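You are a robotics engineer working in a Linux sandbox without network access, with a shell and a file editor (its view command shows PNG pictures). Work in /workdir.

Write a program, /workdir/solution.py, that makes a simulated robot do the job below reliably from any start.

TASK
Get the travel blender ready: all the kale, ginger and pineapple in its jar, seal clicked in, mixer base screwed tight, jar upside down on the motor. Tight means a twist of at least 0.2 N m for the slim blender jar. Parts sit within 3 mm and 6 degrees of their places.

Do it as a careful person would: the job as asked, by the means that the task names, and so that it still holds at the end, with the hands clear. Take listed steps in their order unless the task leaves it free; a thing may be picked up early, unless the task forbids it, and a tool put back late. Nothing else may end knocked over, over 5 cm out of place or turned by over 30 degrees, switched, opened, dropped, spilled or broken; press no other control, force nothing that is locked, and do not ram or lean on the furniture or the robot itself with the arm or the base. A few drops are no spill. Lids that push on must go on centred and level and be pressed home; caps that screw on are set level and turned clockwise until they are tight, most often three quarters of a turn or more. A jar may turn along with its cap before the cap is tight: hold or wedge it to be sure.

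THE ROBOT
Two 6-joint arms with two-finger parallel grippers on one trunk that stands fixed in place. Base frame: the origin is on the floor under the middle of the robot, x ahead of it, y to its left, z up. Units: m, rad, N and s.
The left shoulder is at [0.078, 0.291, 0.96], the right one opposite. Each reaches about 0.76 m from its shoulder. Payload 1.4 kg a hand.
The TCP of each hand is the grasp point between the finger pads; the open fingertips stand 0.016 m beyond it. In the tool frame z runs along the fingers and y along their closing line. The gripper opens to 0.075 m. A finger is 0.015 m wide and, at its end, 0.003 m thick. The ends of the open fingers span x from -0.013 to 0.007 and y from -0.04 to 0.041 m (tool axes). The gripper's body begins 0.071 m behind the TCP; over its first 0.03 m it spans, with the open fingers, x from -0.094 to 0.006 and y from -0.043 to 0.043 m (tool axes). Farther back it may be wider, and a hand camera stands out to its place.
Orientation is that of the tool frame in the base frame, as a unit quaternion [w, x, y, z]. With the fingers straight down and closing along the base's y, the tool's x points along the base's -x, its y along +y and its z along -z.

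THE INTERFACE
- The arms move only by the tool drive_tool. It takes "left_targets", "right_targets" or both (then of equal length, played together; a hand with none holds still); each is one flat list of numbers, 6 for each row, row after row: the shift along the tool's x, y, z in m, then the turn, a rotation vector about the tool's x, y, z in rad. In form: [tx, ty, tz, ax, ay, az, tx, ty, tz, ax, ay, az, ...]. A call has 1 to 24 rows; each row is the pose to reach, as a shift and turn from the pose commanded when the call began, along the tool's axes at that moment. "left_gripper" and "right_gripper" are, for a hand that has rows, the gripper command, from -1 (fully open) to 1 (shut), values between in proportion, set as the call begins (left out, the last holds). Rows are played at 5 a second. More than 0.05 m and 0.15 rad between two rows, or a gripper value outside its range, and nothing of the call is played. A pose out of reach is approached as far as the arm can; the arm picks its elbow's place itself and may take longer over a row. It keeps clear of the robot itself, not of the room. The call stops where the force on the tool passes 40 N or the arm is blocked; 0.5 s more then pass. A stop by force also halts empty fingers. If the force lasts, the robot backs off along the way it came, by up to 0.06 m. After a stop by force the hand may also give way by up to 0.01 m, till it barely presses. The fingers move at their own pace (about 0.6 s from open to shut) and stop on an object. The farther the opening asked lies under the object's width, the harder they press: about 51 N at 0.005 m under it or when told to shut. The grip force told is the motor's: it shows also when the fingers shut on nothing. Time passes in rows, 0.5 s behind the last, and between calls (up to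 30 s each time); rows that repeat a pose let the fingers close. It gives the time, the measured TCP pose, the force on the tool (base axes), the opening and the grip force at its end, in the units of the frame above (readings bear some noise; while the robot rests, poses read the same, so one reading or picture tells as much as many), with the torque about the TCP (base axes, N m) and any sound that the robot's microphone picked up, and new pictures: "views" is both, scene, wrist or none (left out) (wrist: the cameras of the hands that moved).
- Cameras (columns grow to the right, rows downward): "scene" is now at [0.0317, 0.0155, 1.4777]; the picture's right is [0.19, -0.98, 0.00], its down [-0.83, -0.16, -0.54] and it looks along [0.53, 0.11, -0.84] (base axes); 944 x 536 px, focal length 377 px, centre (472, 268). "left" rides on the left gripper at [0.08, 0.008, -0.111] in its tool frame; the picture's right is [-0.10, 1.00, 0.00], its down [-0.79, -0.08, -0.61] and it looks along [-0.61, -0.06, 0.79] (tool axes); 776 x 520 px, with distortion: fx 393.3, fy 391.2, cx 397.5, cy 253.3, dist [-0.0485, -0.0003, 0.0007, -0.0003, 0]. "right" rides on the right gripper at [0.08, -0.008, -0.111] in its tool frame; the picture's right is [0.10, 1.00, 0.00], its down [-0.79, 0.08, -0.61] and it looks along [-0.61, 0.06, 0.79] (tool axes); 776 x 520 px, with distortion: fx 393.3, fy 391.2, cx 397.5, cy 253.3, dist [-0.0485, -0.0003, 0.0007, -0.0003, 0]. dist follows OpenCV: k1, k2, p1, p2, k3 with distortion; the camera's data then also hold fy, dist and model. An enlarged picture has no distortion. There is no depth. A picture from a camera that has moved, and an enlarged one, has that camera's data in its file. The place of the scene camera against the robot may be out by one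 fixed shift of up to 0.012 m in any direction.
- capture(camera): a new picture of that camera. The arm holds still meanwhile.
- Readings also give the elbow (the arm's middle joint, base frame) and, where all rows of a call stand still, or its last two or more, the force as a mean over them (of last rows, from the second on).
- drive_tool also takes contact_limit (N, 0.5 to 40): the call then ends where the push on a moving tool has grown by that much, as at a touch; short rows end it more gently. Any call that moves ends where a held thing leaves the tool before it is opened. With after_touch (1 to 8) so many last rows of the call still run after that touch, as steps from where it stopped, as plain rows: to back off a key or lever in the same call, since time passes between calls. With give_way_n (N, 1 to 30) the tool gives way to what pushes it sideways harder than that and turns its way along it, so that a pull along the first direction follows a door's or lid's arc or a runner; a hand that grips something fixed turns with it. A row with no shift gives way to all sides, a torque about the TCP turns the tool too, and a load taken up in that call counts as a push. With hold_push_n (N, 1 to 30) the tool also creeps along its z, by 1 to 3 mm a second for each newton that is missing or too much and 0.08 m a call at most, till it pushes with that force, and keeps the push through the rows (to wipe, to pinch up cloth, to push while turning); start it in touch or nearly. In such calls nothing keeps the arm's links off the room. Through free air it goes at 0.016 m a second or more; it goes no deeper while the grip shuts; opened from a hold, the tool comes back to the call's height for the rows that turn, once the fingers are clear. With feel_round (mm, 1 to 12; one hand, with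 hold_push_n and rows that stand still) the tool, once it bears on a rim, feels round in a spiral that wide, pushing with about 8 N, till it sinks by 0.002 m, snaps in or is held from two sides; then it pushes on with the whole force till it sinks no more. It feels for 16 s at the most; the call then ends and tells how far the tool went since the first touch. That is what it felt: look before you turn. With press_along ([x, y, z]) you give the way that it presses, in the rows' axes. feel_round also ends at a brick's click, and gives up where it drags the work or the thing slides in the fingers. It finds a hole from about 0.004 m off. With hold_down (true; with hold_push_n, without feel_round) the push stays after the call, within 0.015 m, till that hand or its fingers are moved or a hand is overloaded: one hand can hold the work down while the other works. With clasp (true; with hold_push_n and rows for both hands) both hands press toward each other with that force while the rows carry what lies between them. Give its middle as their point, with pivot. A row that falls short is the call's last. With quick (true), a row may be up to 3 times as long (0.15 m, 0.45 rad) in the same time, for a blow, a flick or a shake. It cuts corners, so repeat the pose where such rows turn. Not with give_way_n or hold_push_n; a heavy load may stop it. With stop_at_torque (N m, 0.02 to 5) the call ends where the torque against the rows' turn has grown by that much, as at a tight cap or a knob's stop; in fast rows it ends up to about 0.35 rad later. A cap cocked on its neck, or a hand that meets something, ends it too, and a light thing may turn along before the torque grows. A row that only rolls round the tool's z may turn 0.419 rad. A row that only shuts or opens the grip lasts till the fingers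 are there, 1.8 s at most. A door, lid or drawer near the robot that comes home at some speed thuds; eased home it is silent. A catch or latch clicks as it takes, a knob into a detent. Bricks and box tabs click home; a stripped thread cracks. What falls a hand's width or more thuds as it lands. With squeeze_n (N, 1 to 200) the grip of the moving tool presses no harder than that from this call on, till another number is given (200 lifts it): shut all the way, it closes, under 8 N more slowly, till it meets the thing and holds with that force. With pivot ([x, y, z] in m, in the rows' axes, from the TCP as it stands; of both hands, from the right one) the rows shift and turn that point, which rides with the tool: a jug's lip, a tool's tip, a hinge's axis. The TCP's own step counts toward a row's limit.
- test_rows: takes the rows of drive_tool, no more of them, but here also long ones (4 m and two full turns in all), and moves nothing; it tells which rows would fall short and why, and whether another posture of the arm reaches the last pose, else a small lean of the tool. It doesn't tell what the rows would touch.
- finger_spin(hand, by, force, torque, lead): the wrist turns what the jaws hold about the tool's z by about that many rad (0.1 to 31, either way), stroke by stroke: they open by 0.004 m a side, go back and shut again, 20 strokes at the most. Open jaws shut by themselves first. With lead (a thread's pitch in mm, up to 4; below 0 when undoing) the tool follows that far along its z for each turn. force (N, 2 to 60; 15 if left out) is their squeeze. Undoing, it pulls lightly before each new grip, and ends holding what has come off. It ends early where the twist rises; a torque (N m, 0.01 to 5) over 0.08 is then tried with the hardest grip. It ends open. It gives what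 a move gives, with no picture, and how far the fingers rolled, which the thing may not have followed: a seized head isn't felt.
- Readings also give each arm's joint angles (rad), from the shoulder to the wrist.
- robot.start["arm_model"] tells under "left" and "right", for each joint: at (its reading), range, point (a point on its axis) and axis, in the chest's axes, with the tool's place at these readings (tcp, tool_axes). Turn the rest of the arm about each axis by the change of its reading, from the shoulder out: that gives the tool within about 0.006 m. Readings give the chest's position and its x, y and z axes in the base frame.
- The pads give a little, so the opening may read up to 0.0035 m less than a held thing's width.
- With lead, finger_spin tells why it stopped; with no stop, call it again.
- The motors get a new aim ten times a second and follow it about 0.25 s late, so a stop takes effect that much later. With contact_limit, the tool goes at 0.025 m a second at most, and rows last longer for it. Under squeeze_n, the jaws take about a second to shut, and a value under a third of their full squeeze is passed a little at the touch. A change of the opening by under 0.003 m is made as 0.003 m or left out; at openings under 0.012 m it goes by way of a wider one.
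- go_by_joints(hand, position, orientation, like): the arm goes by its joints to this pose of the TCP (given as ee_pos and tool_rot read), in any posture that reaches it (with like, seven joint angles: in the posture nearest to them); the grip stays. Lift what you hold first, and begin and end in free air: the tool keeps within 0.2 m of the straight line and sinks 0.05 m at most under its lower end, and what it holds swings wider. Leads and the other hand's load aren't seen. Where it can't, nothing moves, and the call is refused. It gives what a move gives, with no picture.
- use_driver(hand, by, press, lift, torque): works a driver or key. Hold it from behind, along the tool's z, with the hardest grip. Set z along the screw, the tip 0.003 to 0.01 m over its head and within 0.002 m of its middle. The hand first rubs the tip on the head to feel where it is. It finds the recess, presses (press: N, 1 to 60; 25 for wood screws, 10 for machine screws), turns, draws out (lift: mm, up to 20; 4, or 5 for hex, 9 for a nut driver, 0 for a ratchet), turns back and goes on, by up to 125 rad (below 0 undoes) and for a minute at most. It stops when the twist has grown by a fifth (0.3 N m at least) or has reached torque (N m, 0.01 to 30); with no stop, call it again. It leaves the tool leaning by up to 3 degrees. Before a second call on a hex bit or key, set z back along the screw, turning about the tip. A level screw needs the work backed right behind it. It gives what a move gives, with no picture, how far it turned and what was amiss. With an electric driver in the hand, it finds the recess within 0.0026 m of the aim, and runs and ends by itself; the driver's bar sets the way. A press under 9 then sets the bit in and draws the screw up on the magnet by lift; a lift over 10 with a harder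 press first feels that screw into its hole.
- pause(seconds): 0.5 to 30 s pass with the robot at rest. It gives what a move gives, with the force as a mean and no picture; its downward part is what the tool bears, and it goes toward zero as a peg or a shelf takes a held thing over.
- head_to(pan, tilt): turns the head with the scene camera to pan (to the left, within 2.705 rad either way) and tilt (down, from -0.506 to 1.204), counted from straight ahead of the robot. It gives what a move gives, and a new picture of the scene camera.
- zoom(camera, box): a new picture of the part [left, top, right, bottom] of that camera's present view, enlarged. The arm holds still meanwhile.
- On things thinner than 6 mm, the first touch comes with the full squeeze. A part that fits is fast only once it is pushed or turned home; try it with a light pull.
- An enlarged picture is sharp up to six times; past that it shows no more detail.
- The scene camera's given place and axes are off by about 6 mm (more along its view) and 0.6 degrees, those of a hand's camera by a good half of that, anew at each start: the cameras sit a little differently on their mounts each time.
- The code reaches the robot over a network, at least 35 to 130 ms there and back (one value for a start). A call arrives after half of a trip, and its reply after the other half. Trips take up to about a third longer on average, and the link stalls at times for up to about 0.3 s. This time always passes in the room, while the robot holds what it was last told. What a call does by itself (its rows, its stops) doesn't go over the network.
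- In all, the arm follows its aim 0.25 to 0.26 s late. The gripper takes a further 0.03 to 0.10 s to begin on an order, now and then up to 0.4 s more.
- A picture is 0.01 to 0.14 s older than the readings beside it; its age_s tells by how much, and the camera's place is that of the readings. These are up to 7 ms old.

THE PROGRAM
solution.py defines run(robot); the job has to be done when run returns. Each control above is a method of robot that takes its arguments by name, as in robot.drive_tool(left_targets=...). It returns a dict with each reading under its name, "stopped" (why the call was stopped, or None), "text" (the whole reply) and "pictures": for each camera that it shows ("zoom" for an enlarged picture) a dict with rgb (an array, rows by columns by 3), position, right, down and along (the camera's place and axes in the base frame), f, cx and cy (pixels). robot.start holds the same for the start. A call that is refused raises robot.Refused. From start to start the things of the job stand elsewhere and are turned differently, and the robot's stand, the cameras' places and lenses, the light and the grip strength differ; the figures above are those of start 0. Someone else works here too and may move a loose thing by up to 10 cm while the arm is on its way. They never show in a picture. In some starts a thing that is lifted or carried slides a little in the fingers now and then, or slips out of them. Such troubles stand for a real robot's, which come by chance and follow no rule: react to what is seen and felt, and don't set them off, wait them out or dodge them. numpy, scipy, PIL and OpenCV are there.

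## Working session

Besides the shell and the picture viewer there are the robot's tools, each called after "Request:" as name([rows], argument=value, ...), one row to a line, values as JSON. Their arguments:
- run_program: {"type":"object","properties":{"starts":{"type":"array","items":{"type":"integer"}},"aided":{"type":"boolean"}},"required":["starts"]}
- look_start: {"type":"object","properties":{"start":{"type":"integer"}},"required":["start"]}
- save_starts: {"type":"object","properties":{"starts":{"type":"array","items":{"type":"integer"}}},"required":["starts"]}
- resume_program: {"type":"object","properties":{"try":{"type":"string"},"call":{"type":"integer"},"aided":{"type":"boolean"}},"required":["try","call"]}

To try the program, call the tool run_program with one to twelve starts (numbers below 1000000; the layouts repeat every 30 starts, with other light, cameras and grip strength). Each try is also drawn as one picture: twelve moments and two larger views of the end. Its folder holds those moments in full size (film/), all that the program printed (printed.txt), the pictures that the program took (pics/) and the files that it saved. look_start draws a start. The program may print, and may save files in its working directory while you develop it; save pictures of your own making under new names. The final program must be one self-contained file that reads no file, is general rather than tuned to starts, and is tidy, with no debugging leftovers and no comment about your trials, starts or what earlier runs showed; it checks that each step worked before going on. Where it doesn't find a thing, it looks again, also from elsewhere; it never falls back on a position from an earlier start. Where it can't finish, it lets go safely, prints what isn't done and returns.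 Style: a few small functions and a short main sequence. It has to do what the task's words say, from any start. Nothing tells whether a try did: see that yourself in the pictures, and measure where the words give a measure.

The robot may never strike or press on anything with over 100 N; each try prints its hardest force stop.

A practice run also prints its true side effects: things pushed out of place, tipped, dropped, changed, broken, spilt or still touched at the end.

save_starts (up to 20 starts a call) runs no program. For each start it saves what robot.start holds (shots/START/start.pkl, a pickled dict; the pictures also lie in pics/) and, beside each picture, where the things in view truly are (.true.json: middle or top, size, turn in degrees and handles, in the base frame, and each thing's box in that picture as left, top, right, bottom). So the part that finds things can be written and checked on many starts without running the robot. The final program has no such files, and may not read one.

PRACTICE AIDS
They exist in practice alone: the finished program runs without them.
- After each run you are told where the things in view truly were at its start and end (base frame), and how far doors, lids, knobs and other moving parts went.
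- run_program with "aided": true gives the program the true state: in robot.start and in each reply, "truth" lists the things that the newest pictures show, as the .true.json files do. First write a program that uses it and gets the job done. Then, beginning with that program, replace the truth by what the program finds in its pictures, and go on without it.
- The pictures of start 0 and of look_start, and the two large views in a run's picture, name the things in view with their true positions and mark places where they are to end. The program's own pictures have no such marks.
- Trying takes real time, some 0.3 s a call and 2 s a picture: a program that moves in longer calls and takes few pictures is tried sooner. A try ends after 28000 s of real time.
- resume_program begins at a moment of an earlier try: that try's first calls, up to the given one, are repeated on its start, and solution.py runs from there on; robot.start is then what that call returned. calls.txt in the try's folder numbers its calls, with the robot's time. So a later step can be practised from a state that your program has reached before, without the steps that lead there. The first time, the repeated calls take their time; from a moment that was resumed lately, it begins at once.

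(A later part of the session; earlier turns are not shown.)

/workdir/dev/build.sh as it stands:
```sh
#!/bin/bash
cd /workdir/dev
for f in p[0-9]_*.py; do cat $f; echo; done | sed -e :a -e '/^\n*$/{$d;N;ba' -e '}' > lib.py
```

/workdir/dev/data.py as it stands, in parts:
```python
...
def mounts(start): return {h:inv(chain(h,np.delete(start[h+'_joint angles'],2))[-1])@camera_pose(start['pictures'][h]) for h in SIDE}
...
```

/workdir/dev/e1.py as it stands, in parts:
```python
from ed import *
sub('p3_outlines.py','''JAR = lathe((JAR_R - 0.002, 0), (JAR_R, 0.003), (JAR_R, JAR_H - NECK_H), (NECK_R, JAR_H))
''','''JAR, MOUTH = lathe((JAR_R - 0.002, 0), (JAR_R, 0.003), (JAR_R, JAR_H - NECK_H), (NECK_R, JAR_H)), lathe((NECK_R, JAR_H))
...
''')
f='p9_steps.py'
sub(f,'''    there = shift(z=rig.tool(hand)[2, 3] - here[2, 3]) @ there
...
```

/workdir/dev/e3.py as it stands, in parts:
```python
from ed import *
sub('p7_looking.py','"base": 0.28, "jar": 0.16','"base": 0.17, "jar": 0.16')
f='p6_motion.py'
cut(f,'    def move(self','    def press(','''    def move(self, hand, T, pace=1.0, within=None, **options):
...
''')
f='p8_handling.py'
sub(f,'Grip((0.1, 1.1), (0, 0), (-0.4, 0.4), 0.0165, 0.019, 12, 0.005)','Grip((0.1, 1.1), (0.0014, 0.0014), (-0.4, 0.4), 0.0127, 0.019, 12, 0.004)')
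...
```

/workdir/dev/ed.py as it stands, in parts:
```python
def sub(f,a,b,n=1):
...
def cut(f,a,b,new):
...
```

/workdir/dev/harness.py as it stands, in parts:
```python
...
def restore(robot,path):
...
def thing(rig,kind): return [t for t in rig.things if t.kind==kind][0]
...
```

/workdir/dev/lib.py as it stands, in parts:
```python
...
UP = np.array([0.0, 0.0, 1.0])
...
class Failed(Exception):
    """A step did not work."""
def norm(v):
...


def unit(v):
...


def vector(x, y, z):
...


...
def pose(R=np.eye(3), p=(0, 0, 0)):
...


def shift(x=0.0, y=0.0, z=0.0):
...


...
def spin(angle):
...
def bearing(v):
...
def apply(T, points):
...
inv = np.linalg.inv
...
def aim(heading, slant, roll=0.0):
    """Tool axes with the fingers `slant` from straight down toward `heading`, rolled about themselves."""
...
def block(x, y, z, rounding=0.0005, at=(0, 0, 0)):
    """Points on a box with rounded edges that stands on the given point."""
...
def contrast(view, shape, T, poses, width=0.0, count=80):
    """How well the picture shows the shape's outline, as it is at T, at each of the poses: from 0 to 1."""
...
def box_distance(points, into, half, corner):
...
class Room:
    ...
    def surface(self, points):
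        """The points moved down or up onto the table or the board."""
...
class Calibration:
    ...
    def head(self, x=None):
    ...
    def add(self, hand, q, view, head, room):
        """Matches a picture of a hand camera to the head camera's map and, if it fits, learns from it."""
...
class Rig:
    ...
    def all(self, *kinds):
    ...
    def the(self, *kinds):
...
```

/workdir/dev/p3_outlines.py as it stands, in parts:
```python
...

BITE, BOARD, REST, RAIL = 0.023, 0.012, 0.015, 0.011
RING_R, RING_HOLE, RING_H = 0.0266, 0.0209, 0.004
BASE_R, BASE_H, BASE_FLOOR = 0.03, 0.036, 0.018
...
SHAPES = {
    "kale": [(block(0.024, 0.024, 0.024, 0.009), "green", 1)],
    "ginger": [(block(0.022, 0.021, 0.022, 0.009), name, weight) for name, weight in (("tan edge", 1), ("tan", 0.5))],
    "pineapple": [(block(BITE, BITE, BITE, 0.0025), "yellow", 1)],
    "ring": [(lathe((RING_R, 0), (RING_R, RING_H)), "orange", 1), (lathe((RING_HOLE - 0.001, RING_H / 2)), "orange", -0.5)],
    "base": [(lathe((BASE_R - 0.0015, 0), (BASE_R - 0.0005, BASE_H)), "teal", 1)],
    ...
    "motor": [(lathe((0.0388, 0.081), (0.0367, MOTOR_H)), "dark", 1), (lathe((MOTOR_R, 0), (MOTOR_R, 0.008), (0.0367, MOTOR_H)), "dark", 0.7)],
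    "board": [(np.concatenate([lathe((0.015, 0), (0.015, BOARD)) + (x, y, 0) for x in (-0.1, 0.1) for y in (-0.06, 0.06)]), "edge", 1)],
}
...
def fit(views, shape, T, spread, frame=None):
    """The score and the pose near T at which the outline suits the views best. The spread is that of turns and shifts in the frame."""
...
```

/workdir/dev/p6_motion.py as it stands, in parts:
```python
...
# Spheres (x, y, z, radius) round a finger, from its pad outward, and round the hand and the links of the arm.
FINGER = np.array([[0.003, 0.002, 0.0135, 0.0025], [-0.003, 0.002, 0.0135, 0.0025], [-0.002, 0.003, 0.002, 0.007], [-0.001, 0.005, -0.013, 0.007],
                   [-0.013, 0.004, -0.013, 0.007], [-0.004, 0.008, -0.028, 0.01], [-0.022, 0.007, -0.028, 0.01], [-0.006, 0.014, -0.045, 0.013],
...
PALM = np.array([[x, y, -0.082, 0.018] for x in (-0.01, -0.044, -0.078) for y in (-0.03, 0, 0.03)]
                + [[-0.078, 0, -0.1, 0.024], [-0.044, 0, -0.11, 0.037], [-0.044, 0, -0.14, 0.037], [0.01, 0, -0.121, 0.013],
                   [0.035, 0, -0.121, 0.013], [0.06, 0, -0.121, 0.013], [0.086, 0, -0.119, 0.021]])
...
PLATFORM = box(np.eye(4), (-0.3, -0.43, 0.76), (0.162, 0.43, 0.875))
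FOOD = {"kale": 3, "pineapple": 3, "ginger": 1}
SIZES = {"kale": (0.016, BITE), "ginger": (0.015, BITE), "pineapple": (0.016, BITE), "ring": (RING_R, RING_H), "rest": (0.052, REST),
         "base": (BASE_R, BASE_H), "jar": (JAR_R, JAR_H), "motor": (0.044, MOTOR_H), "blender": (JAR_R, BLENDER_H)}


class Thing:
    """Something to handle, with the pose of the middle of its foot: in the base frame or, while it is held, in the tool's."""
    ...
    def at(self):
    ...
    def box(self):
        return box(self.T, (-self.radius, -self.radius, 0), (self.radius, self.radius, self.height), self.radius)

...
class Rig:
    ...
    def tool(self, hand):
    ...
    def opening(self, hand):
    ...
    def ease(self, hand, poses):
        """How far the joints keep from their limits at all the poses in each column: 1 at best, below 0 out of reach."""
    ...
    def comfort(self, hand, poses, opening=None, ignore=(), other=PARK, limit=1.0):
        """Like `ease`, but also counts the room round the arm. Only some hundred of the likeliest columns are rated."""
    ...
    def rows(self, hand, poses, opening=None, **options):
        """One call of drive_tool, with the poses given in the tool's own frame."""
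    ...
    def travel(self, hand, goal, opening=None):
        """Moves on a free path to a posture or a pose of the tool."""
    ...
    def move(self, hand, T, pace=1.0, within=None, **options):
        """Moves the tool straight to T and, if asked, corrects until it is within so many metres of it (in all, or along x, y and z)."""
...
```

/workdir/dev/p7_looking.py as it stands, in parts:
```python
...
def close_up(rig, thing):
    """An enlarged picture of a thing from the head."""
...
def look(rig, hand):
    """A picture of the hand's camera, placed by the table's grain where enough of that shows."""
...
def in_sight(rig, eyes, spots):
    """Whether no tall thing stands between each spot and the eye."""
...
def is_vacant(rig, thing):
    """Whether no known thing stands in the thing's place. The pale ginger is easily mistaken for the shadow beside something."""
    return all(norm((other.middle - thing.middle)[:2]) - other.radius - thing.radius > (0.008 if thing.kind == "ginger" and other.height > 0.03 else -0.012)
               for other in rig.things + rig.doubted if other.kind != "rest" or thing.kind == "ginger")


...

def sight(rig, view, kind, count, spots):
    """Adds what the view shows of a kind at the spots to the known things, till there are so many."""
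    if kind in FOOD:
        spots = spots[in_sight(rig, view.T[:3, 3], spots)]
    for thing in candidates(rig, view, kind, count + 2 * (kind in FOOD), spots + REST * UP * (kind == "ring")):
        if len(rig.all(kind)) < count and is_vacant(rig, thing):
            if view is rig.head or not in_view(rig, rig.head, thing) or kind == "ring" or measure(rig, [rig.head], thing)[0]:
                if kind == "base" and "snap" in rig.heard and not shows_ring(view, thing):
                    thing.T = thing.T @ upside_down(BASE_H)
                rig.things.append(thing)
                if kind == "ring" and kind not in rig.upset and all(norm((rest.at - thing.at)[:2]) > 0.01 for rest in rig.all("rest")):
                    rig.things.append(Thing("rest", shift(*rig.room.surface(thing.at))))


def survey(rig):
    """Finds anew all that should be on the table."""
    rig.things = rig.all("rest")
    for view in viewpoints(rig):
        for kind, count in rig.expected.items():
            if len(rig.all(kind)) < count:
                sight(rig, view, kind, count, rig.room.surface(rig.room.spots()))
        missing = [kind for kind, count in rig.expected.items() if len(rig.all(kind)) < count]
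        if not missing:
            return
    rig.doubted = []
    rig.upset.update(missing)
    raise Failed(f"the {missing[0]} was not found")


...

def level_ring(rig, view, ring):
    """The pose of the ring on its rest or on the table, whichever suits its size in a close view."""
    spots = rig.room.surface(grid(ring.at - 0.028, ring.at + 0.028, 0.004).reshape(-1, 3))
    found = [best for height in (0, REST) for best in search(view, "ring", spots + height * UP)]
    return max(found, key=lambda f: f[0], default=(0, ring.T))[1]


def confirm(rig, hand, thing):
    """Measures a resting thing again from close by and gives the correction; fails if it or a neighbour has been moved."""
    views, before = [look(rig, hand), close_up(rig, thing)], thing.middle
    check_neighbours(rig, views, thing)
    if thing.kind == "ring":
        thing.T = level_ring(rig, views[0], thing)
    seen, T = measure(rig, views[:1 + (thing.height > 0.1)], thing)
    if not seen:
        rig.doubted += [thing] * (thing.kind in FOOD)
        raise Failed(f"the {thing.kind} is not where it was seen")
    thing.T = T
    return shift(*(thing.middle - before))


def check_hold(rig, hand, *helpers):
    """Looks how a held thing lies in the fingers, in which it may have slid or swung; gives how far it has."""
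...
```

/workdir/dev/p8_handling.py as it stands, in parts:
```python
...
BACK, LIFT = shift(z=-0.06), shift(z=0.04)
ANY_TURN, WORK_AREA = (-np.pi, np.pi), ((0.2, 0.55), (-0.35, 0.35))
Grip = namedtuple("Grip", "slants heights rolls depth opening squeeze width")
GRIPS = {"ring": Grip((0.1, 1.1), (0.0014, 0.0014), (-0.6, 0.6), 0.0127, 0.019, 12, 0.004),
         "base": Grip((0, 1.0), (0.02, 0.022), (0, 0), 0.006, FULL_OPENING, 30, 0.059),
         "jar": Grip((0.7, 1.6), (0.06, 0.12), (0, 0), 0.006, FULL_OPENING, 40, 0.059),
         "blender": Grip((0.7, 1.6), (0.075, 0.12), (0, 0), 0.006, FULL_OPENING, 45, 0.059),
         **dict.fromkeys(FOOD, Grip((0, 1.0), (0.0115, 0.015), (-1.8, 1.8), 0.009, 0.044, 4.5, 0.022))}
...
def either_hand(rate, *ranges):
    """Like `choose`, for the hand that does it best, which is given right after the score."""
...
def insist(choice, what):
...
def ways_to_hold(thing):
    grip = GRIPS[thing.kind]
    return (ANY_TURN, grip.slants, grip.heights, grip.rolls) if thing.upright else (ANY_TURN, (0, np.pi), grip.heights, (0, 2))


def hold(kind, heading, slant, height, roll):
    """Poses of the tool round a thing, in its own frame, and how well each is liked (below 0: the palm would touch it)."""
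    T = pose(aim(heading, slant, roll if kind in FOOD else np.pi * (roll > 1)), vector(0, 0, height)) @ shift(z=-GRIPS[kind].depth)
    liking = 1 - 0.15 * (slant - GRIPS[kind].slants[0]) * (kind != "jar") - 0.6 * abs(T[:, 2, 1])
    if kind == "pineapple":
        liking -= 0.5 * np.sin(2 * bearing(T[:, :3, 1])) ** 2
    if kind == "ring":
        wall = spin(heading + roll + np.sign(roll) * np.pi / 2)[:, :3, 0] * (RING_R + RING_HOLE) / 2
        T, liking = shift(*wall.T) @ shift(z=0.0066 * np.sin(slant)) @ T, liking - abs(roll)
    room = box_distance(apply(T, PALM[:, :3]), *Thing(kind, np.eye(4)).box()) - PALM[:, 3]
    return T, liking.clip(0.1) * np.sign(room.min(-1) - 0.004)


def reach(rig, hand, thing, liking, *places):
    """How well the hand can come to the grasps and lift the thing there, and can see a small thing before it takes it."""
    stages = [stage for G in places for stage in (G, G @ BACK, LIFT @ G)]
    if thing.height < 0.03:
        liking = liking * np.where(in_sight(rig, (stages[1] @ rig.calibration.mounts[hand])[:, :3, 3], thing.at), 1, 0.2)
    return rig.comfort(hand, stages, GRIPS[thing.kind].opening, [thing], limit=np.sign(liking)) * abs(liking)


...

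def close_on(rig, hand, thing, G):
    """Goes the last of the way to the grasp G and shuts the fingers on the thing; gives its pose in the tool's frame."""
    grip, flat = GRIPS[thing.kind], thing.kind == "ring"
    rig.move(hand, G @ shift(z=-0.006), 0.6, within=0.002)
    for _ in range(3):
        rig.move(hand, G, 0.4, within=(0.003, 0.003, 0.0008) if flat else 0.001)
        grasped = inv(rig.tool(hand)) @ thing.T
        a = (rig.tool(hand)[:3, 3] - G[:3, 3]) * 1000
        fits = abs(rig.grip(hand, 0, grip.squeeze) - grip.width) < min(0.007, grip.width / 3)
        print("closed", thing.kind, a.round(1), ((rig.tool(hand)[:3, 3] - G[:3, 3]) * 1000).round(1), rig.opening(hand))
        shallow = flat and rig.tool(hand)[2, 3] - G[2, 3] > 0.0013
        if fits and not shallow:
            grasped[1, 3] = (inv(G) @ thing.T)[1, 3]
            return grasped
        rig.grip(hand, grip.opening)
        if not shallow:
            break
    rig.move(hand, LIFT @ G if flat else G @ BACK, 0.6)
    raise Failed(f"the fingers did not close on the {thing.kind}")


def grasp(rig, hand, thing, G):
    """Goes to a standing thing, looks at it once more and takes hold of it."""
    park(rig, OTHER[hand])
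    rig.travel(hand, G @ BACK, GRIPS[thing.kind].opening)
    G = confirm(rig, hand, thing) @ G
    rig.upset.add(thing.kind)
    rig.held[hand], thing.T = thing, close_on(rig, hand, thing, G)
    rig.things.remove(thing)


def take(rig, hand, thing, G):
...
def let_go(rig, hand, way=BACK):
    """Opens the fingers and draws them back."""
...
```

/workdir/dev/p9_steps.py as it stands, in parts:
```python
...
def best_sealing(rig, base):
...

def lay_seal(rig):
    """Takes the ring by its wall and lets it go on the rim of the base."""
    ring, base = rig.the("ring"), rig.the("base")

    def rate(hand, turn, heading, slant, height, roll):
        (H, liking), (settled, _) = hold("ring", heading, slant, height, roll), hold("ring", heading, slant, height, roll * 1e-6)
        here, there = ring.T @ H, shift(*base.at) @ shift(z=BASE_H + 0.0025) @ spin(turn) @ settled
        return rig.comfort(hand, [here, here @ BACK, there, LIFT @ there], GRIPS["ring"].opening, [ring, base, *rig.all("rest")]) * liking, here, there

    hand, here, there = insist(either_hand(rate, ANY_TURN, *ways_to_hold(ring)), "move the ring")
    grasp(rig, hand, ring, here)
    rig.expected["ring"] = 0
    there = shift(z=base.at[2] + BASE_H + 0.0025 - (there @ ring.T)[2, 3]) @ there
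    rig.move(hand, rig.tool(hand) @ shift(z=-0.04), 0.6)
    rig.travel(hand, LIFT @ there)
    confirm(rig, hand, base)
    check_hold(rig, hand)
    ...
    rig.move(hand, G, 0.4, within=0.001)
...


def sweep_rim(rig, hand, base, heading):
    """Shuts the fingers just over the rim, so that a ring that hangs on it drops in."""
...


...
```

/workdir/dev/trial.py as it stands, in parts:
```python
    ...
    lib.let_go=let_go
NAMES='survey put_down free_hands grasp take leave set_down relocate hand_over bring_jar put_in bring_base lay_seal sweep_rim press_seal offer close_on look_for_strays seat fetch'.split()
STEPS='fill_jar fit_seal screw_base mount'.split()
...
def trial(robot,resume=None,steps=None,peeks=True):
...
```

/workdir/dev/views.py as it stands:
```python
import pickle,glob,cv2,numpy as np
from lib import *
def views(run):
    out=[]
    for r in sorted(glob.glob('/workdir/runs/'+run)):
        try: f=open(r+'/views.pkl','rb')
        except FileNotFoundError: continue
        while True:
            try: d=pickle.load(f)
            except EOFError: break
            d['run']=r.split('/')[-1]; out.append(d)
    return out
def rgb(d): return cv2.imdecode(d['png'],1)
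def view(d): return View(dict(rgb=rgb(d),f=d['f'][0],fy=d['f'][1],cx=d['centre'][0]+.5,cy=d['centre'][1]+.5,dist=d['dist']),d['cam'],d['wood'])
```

```bash
cd /workdir/dev && cat > /tmp/t6.py <<'EOF'
import sys; sys.path.insert(0,'/workdir/dev')
from harness import *
import glob,gc,data
from views import views,view
SH=[(block(0.07,0.008,0.011,at=(0,y,0.004)),'edge',1) for y in(-0.012,0.012)]+[(block(0.072,0.08,0.004),'edge',1)]
def best(v,at,w):
    P=shift(*at)@spin(np.arange(0,np.pi,0.035)); s=np.array([contrast(v,SH,T,T[None],w)[0] for T in P]); return s.max(),np.degrees(bearing(P[s.argmax()][:3,0]))
seen=set(); Y={}
for f in sorted(glob.glob('/workdir/runs/0[345]*/cal.pkl'))[::-1]:
    st=int(f.split('start')[1].split('/')[0])
    if st%30 in seen: continue
    try: rig,ex=restore(None,f)
    except Exception as e: continue
    tr=[u for u in ex.get('truth',[]) if 'rest' in u['name']]
    if not tr or not rig.all('ring'): continue
    seen.add(st%30); Y[st%30]=tr[0]['yaw']; at=rig.room.surface(rig.the('ring').at); out=[]
    for w in (0,0.002):
        s,a=best(rig.head,at,w); out.append('%.2f err %3.0f ph %s'%(s,(a-tr[0]['yaw'])%180-90,np.round([best(rig.head,p,w)[0] for p in (rig.the('base').at,rig.the('kale').at,rig.room.surface(at-[0.03,0.09,0]))],2)))
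    print(st%30,*out); del rig; gc.collect()
for d in views('04[68]_*')+views('050_*'):
    if d['kind']=='ring' and d['label']=='confirm' and d['n']<106:
        st=int(d['run'].split('start')[1]); at=d['T'][:3,3]*[1,1,0]+[0,0,.74]; v=view(d); out=[]
        for w in (0,0.002):
            s,a=best(v,at,w); out.append('%.2f err %3.0f'%(s,(a-Y[st%30])%180-90))
        print(d['run'],d['n'],*out)
EOF
python3 /tmp/t6.py
```

```text
1 0.57 err   1 ph [0.41 0.22 0.1 ] 0.58 err   1 ph [0.45 0.24 0.11]
21 0.58 err  -2 ph [0.36 0.24 0.06] 0.59 err  -2 ph [0.41 0.28 0.07]
4 0.59 err   2 ph [0.38 0.19 0.14] 0.60 err   2 ph [0.42 0.25 0.15]
14 0.56 err   1 ph [0.37 0.25 0.09] 0.55 err   1 ph [0.44 0.29 0.1 ]
0 0.59 err   2 ph [0.38 0.23 0.09] 0.60 err   2 ph [0.43 0.29 0.1 ]
13 0.60 err  -3 ph [0.37 0.22 0.32] 0.60 err  -3 ph [0.42 0.25 0.34]
8 0.60 err   2 ph [0.38 0.26 0.1 ] 0.60 err   2 ph [0.41 0.32 0.11]
7 0.60 err   2 ph [0.29 0.29 0.17] 0.60 err   2 ph [0.35 0.33 0.18]
24 0.58 err   0 ph [0.28 0.19 0.15] 0.57 err   2 ph [0.34 0.23 0.18]
22 0.58 err   2 ph [0.39 0.19 0.36] 0.57 err   2 ph [0.44 0.23 0.42]
20 0.60 err   2 ph [0.4  0.2  0.17] 0.61 err   2 ph [0.42 0.23 0.19]
9 0.55 err   0 ph [0.38 0.36 0.09] 0.54 err   0 ph [0.44 0.43 0.1 ]
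6 0.59 err   0 ph [0.3  0.2  0.16] 0.59 err   0 ph [0.36 0.24 0.17]
5 0.59 err   0 ph [0.38 0.24 0.23] 0.60 err   0 ph [0.43 0.26 0.25]
3 0.56 err   1 ph [0.38 0.23 0.1 ] 0.55 err   1 ph [0.45 0.28 0.12]
2 0.59 err   0 ph [0.34 0.26 0.15] 0.58 err  -2 ph [0.4  0.32 0.17]
29 0.60 err   1 ph [0.23 0.19 0.11] 0.60 err   1 ph [0.29 0.24 0.12]
28 0.59 err   0 ph [0.39 0.25 0.4 ] 0.56 err   0 ph [0.44 0.28 0.44]
27 0.59 err   0 ph [0.32 0.23 0.19] 0.58 err   0 ph [0.4  0.25 0.22]
26 0.58 err   0 ph [0.38 0.31 0.12] 0.57 err   0 ph [0.41 0.36 0.13]
25 0.53 err  -1 ph [0.35 0.29 0.11] 0.52 err  -1 ph [0.42 0.34 0.12]
23 0.53 err   1 ph [0.39 0.22 0.14] 0.51 err  -1 ph [0.44 0.24 0.16]
19 0.59 err   0 ph [0.37 0.21 0.13] 0.59 err   2 ph [0.42 0.24 0.14]
18 0.62 err   1 ph [0.4  0.26 0.09] 0.62 err  -1 ph [0.42 0.33 0.1 ]
17 0.57 err   0 ph [0.4  0.22 0.08] 0.58 err   0 ph [0.48 0.26 0.09]
16 0.46 err  -1 ph [0.39 0.2  0.11] 0.45 err  -1 ph [0.43 0.23 0.12]
15 0.52 err   1 ph [0.38 0.2  0.09] 0.53 err  -1 ph [0.43 0.24 0.11]
12 0.55 err   0 ph [0.37 0.17 0.09] 0.55 err   0 ph [0.42 0.21 0.1 ]
11 0.59 err   1 ph [0.37 0.2  0.28] 0.58 err   1 ph [0.41 0.22 0.31]
10 0.57 err   1 ph [0.36 0.28 0.08] 0.57 err  -1 ph [0.42 0.33 0.09]
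046_start133 60 0.63 err  -1 0.66 err  -1
046_start140 82 0.50 err   0 0.54 err   0
046_start142 60 0.59 err   0 0.58 err  -2
046_start144 60 0.57 err   0 0.59 err   0
046_start151 60 0.59 err  -1 0.65 err   1
046_start154 83 0.65 err  -2 0.69 err   0
046_start157 60 0.61 err  -2 0.65 err   2
046_start158 72 0.61 err   4 0.70 err   0
048_start133 60 0.58 err  -1 0.57 err   1
048_start133 77 0.41 err   7 0.54 err   7
048_start150 83 0.62 err  -2 0.67 err   0
048_start151 60 0.62 err  -1 0.64 err  -1
048_start151 94 0.36 err  19 0.49 err  15
048_start164 105 0.65 err  -1 0.71 err   1
048_start171 60 0.66 err   0 0.72 err   2
048_start181 60 0.61 err  -1 0.65 err   1
048_start181 81 0.58 err  -5 0.66 err  -3
048_start181 105 0.56 err  -5 0.58 err  -3
050_start151 60 0.61 err  -1 0.62 err  -3
050_start151 83 0.51 err -29 0.60 err -31
050_start154 82 0.62 err  -2 0.64 err   0
050_start171 60 0.73 err   0 0.74 err   0
050_start181 60 0.57 err  -1 0.60 err  -7
050_start181 84 0.58 err  -1 0.64 err   1
050_start211 60 0.56 err  -1 0.60 err  -3
050_start211 83 0.57 err  -7 0.64 err  -5
050_start211 101 0.56 err   9 0.64 err  -9
050_start241 60 0.54 err  -3 0.60 err -13
050_start241 76 0.59 err  -1 0.58 err -17
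050_start241 91 0.53 err  -3 0.57 err -17
```

```bash
cd /workdir/dev && mkdir -p bak3 && cp p*.py bak3/ && cat > /tmp/e2.py <<'EOF'
from ed import *
sub('p3_outlines.py','''BITE, BOARD, REST, RAIL = 0.023, 0.012, 0.015, 0.011''','''BITE, BOARD = 0.023, 0.012
REST, PLATE, RAIL_LENGTH, RAIL_WIDTH, RAILS = 0.015, 0.004, 0.07, 0.008, (-0.012, 0.012)''')
sub('p3_outlines.py','''    "board": [''','''    "rest": [(block(0.072, 0.08, PLATE), "edge", 1)] + [(block(RAIL_LENGTH, RAIL_WIDTH, REST - PLATE, at=(0, y, PLATE)), "edge", 1) for y in RAILS],
    "board": [''')
sub('p6_motion.py','''[[0.003, 0.002, 0.0135, 0.0025], [-0.003, 0.002, 0.0135, 0.0025],''','''[[0.004, 0.002, 0.0105, 0.0025], [-0.004, 0.002, 0.0105, 0.0025],''')
sub('p6_motion.py','''"ring": (RING_R, RING_H), "rest": (0.052, REST),
''','''"ring": (RING_R, RING_H),
         "plate": (0.052, PLATE), "rail": (RAIL_WIDTH / 2, REST),
''')
sub('p6_motion.py','''FOOD = {"kale": 3, "pineapple": 3, "ginger": 1}
''','''FOOD = {"kale": 3, "pineapple": 3, "ginger": 1}
REST_PARTS = ("plate", "rail")
''')
sub('p6_motion.py','''        return box(self.T, (-self.radius, -self.radius, 0), (self.radius, self.radius, self.height), self.radius)''',
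'''        half = (RAIL_LENGTH / 2 if self.kind == "rail" else self.radius, self.radius)
        return box(self.T, (*np.negative(half), 0), (*half, self.height), self.radius)''')
sub('p7_looking.py','''if other.kind != "rest" or thing.kind == "ginger")''','''if other.kind not in REST_PARTS or thing.kind == "ginger")''')
sub('p7_looking.py','''                if kind == "ring" and kind not in rig.upset and all(norm((rest.at - thing.at)[:2]) > 0.01 for rest in rig.all("rest")):
                    rig.things.append(Thing("rest", shift(*rig.room.surface(thing.at))))
''','''                if kind == "ring":
                    place_rest(rig, view, thing)
''')
sub('p7_looking.py','''def sight(rig''','''def place_rest(rig, view, ring):
    """Notes the plate and the rails under a ring that has not been touched yet, unless it lies on the table."""
    foot = rig.room.surface(ring.at)
    if "ring" not in rig.upset:
        rig.things = [thing for thing in rig.things if thing.kind not in REST_PARTS or norm(thing.at - foot) > 0.04]
        if ring.at[2] - foot[2] > REST / 2:
            T = max(shift(*foot) @ spin(np.arange(0, np.pi, 0.035)), key=lambda T: contrast(view, SHAPES["rest"], T, T[None])[0])
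            rig.things += [Thing("plate", T)] + [Thing("rail", T @ shift(y=y)) for y in RAILS]


def sight(rig''')
sub('p7_looking.py','''rig.things = rig.all("rest")''','''rig.things = rig.all(*REST_PARTS)''')
cut('p7_looking.py','def level_ring(','def confirm(','')
sub('p7_looking.py','''    if thing.kind == "ring":
        thing.T = level_ring(rig, views[0], thing)
''','')
sub('p8_handling.py','''Grip((0.1, 1.1), (0.0014, 0.0014), (-0.6, 0.6), 0.0127, 0.019, 12, 0.004)''','''Grip((0.1, 1.2), (RING_H / 2, RING_H / 2), (-2, 2), 0.0127, 0.015, 12, 0.004)''')
cut('p8_handling.py','def hold(kind','def reach(','''def on_wall(T, side):
    """Moves the fingertips from the ring's middle to its wall. Side by side they stay above the rails; one over the other they go deeper."""
    across = T[:, :3, 1]
    rising = unit(UP - across * across[:, 2:])
    rise = 0.0066 * abs(np.sum(rising * T[:, :3, 0], 1)) - 0.0006 - 0.013 * abs(across[:, 2]).clip(max=0.6)
    return pose(p=rise[:, None] * rising - side[:, None] * unit(across * [1, 1, 0]) * (RING_R + RING_HOLE) / 2) @ T


def hold(kind, heading, slant, height, roll):
    """Poses of the tool round a thing, in its own frame, and how well each is liked (below 0: the palm would touch it)."""
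    turn = roll if kind in FOOD else roll - np.clip(roll, -0.4, 0.4) if kind == "ring" else np.pi * (roll > 1)
    T = pose(aim(heading, slant, turn), vector(0, 0, height)) @ shift(z=-GRIPS[kind].depth)
    liking = 1 - 0.15 * (slant - GRIPS[kind].slants[0]) * (kind != "jar") - 0.6 * abs(T[:, 2, 1])
    if kind == "pineapple":
        liking -= 0.5 * np.sin(2 * bearing(T[:, :3, 1])) ** 2
    if kind == "ring":
        T = on_wall(T, np.sign(roll))
    room = box_distance(apply(T, PALM[:, :3]), *Thing(kind, np.eye(4)).box()) - PALM[:, 3]
    return T, liking.clip(0.1) * np.sign(room.min(-1) - 0.004)


''')
sub('p8_handling.py','''if thing.upright else (ANY_TURN''','''if thing.upright or thing.kind == "ring" else (ANY_TURN''')
cut('p8_handling.py','def close_on(','def grasp(','''def close_on(rig, hand, thing, G):
    """Goes the last of the way to the grasp G and shuts the fingers on the thing; gives its pose in the tool's frame."""
    grip, flat, planned = GRIPS[thing.kind], thing.kind == "ring", inv(G) @ thing.T
    width = grip.width * (1 + 0.7 * flat * abs(planned[1, 2]))
    rig.move(hand, G @ shift(z=-0.006), 0.6, within=0.002)
    for _ in range(3):
        rig.move(hand, G, 0.4, within=(0.003, 0.003, 0.0008) if flat else 0.001)
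        grasped = inv(rig.tool(hand)) @ thing.T
        a = (rig.tool(hand)[:3, 3] - G[:3, 3]) * 1000
        fits = abs(rig.grip(hand, 0, grip.squeeze) - width) < min(0.007, width / 3)
        print("closed", thing.kind, a.round(1), ((rig.tool(hand)[:3, 3] - G[:3, 3]) * 1000).round(1), rig.opening(hand), "tilt %.2f" % planned[1, 2])
        shallow = flat and G[2, :3] * [1, 0, 1] @ (inv(G) @ rig.tool(hand))[:3, 3] > 0.0013 + 0.002 * abs(planned[1, 2])
        if fits and not shallow:
            grasped[1, 3] = planned[1, 3]
            return grasped
        rig.grip(hand, grip.opening)
        if not shallow:
            break
    rig.move(hand, LIFT @ G @ shift(z=-0.015) if flat else G @ BACK, 0.6)
    raise Failed(f"the fingers did not close on the {thing.kind}")


''')
cut('p9_steps.py','def lay_seal(','def sweep_rim(','''def examine_ring(rig, ring):
    """Looks at the ring from two sides, since it may lie on its rest, on the table or aslant between them."""
    def rate(hand, heading, slant, roll):
        G = shift(*ring.at) @ pose(aim(heading, slant, roll)) @ shift(z=-0.07)
        clear = in_sight(rig, (G @ rig.calibration.mounts[hand])[:, :3, 3], ring.at)
        return rig.comfort(hand, [G], GRIPS["ring"].opening) * np.where(clear, 1, 0.2) * (1.1 + 0.5 * (G[:, 2, 0] - np.sin(slant)) / 2), G

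    hand, G = insist(either_hand(rate, ANY_TURN, (0, 1.2), (-1.7, 1.7)), "look at the ring")
    views = [close_up(rig, ring)]
    rig.travel(hand, G, GRIPS["ring"].opening)
    views.append(look(rig, hand))
    ray = (ring.at - rig.head.T[:3, 3]) / (rig.head.T[2, 3] - ring.at[2])
    fits = [fit(views, SHAPES["ring"], shift(*sink * ray) @ ring.T, [0.15, 0.15, 0, 0.004, 0.004, 0.004]) for sink in (0, REST / 2, REST)]
    _, ring.T = max(fits, key=lambda found: found[0])
    for level in rig.room.surface(ring.at)[2] + np.array([0, REST]):
        if ring.T[2, 2] > 0.995 and abs(ring.at[2] - level) < 0.004:
            ring.T = shift(*ring.at[:2], level)
    place_rest(rig, views[0], ring)


def lay_seal(rig):
    """Takes the ring by its wall and lets it go just over the rim of the base."""
    ring, base = rig.the("ring"), rig.the("base")
    examine_ring(rig, ring)

    def rate(hand, turn, *way):
        H, liking = hold("ring", *way)
        here, there = ring.T @ H, shift(*base.at) @ shift(z=BASE_H + 0.0025 + 0.009 * abs(H[:, 2, 1])) @ spin(turn) @ H
        return rig.comfort(hand, [here, here @ BACK, LIFT @ here, there, LIFT @ there], GRIPS["ring"].opening, [ring, base]) * liking, here, there, H

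    hand, here, there, H = insist(either_hand(rate, ANY_TURN, *ways_to_hold(ring)), "move the ring")
    take(rig, hand, ring, here)
    rig.expected["ring"] = 0
    there = shift(z=(there @ (inv(H) - ring.T))[2, 3]) @ there
    rig.travel(hand, LIFT @ there)
    confirm(rig, hand, base)
    check_hold(rig, hand)
    G = shift(*(base.at - (there @ ring.T)[:3, 3])[:2]) @ there
    rig.move(hand, shift(z=0.006) @ G, 0.5, within=0.001)
    rig.move(hand, G, 0.4, within=0.001)
    let_go(rig, hand, inv(G) @ LIFT @ G)


''')
EOF
PYTHONPATH=. python3 /tmp/e2.py && ./build.sh && grep -n '"rest"' p*.py trial.py fake.py
cat > /tmp/t7.py <<'EOF'
import sys; sys.path.insert(0,'/workdir/dev')
from harness import *
import glob,gc
seen=set(); rows=[]
for f in sorted(glob.glob('/workdir/runs/0[345]*/cal.pkl'))[::-1]:
    st=int(f.split('start')[1].split('/')[0])
    if st%30 in seen: continue
    try: rig,ex=restore(None,f)
    except Exception as e: continue
    if not rig.all('ring'): continue
    seen.add(st%30); ring,base=rig.the('ring'),rig.the('base'); rig.things=rig.all('ring','base','jar','motor'); rig.upset=set(); place_rest(rig,rig.head,ring)
    if best_sealing(rig,base)[0]<0.4: base.T=shift(0.42,-0.05,.74)
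    def rate(hand, turn, *way):
        H, liking = hold("ring", *way)
        here, there = ring.T @ H, shift(*base.at) @ shift(z=BASE_H + 0.0025 + 0.009 * abs(H[:, 2, 1])) @ spin(turn) @ H
        return rig.comfort(hand, [here, here @ BACK, LIFT @ here, there, LIFT @ there], GRIPS["ring"].opening, [ring, base]) * liking, here, way[1], H[:,2,1]
    o=[]
    for k in range(2):
        s,h,here,sl,t=either_hand(rate, ANY_TURN, *ways_to_hold(ring)); o.append('%.2f %s slant %.2f tilt %5.2f ease %.2f |'%(s,h[0],sl,t,rig.ease(h,[here])))
    rows.append((st%30,*o)); del rig; gc.collect()
for r in sorted(rows): print(*r)
EOF
python3 /tmp/t7.py
```

```text
p3_outlines.py:35:    "rest": [(block(0.072, 0.08, PLATE), "edge", 1)] + [(block(RAIL_LENGTH, RAIL_WIDTH, REST - PLATE, at=(0, y, PLATE)), "edge", 1) for y in RAILS],
p7_looking.py:162:            T = max(shift(*foot) @ spin(np.arange(0, np.pi, 0.035)), key=lambda T: contrast(view, SHAPES["rest"], T, T[None])[0])
0 0.72 r slant 0.90 tilt -0.19 ease 1.00 | 0.73 r slant 0.90 tilt -0.18 ease 1.00 |
1 0.35 r slant 0.97 tilt -0.46 ease 0.62 | 0.34 r slant 0.97 tilt -0.49 ease 0.71 |
2 0.97 r slant 0.31 tilt  0.00 ease 1.00 | 0.97 r slant 0.31 tilt  0.00 ease 1.00 |
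3 0.89 r slant 0.84 tilt  0.00 ease 1.00 | 0.89 r slant 0.84 tilt  0.00 ease 1.00 |
4 0.88 r slant 0.89 tilt  0.00 ease 1.00 | 0.88 r slant 0.89 tilt  0.00 ease 1.00 |
5 0.98 r slant 0.25 tilt  0.00 ease 1.00 | 0.99 r slant 0.16 tilt  0.00 ease 1.00 |
6 0.97 r slant 0.29 tilt  0.00 ease 1.00 | 0.97 r slant 0.30 tilt  0.00 ease 1.00 |
7 0.89 r slant 0.80 tilt  0.00 ease 1.00 | 0.89 r slant 0.80 tilt  0.00 ease 1.00 |
8 0.50 l slant 0.93 tilt  0.31 ease 0.81 | 0.51 l slant 0.93 tilt  0.30 ease 0.78 |
9 0.92 r slant 0.65 tilt  0.00 ease 1.00 | 0.91 r slant 0.67 tilt  0.00 ease 1.00 |
10 0.93 r slant 0.59 tilt  0.00 ease 1.00 | 0.93 r slant 0.60 tilt  0.00 ease 1.00 |
11 0.97 r slant 0.29 tilt  0.00 ease 1.00 | 0.97 r slant 0.22 tilt  0.02 ease 1.00 |
12 0.92 r slant 0.64 tilt  0.00 ease 1.00 | 0.92 r slant 0.63 tilt  0.00 ease 1.00 |
13 0.97 r slant 0.29 tilt  0.00 ease 1.00 | 0.97 r slant 0.28 tilt  0.00 ease 1.00 |
14 0.90 l slant 0.80 tilt  0.00 ease 1.00 | 0.90 l slant 0.80 tilt  0.00 ease 1.00 |
15 0.94 r slant 0.49 tilt  0.00 ease 1.00 | 0.94 r slant 0.49 tilt  0.00 ease 1.00 |
16 0.90 r slant 0.75 tilt  0.00 ease 1.00 | 0.92 r slant 0.62 tilt  0.00 ease 1.00 |
17 0.94 r slant 0.52 tilt  0.00 ease 1.00 | 0.94 r slant 0.52 tilt  0.00 ease 1.00 |
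18 1.00 r slant 0.11 tilt  0.00 ease 1.00 | 0.99 r slant 0.13 tilt  0.00 ease 1.00 |
19 0.93 r slant 0.55 tilt  0.00 ease 1.00 | 0.93 r slant 0.54 tilt  0.00 ease 1.00 |
20 0.99 r slant 0.17 tilt  0.00 ease 1.00 | 0.99 r slant 0.15 tilt  0.00 ease 1.00 |
21 0.66 r slant 0.91 tilt  0.29 ease 0.99 | 0.61 r slant 0.92 tilt -0.24 ease 0.90 |
22 0.97 r slant 0.31 tilt  0.00 ease 1.00 | 0.97 r slant 0.31 tilt  0.00 ease 1.00 |
23 0.95 l slant 0.46 tilt  0.00 ease 1.00 | 0.94 r slant 0.50 tilt -0.00 ease 1.00 |
24 0.99 r slant 0.16 tilt  0.00 ease 1.00 | 0.96 r slant 0.38 tilt  0.00 ease 1.00 |
25 0.90 r slant 0.77 tilt  0.00 ease 1.00 | 0.90 r slant 0.77 tilt  0.00 ease 1.00 |
26 0.92 r slant 0.62 tilt  0.00 ease 1.00 | 0.92 r slant 0.64 tilt  0.00 ease 1.00 |
27 0.97 r slant 0.32 tilt  0.00 ease 1.00 | 0.96 r slant 0.35 tilt  0.00 ease 1.00 |
28 0.97 r slant 0.30 tilt  0.00 ease 1.00 | 0.99 r slant 0.19 tilt  0.00 ease 1.00 |
29 0.96 r slant 0.40 tilt  0.00 ease 1.00 | 0.96 r slant 0.39 tilt  0.00 ease 1.00 |
```

```bash
cd /workdir/dev && cat > ../solution.py <<'EOF'
import sys; sys.path.insert(0,'/workdir/dev')
from trial import *
def run(robot):
    lib.fill_jar=lib.screw_base=lib.mount=lambda rig:None
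    trial(robot)
EOF
cp ../solution.py seal_only.py; sed -i "s/NAMES='survey /NAMES='examine_ring survey /" trial.py; cat dry.sh; timeout 500 ./dry.sh 1 2>&1 | tail -5
```

```text
#!/bin/bash
cd /workdir/dev; ./build.sh; a=(); b=(); i=0; for k in "$@"; do if ((i%2)); then b+=($k); else a+=($k); fi; ((i++)); done
python3 fake.py ${a[@]} > /tmp/a.txt 2>&1 & if ((${#b[@]})); then python3 fake.py ${b[@]} > /tmp/b.txt 2>&1; else : > /tmp/b.txt; fi; wait; cat /tmp/a.txt /tmp/b.txt | sort -n -s
                      ~~~~~~~~^^^^^^^^^^^^^^^^^^^^^^^^^^^^^^
  File "/workdir/dev/lib.py", line 291, in contrast
    eye = apply(inv(T), view.T[:3, 3])
                        ^^^^^^
AttributeError: 'NoneType' object has no attribute 'T'
```

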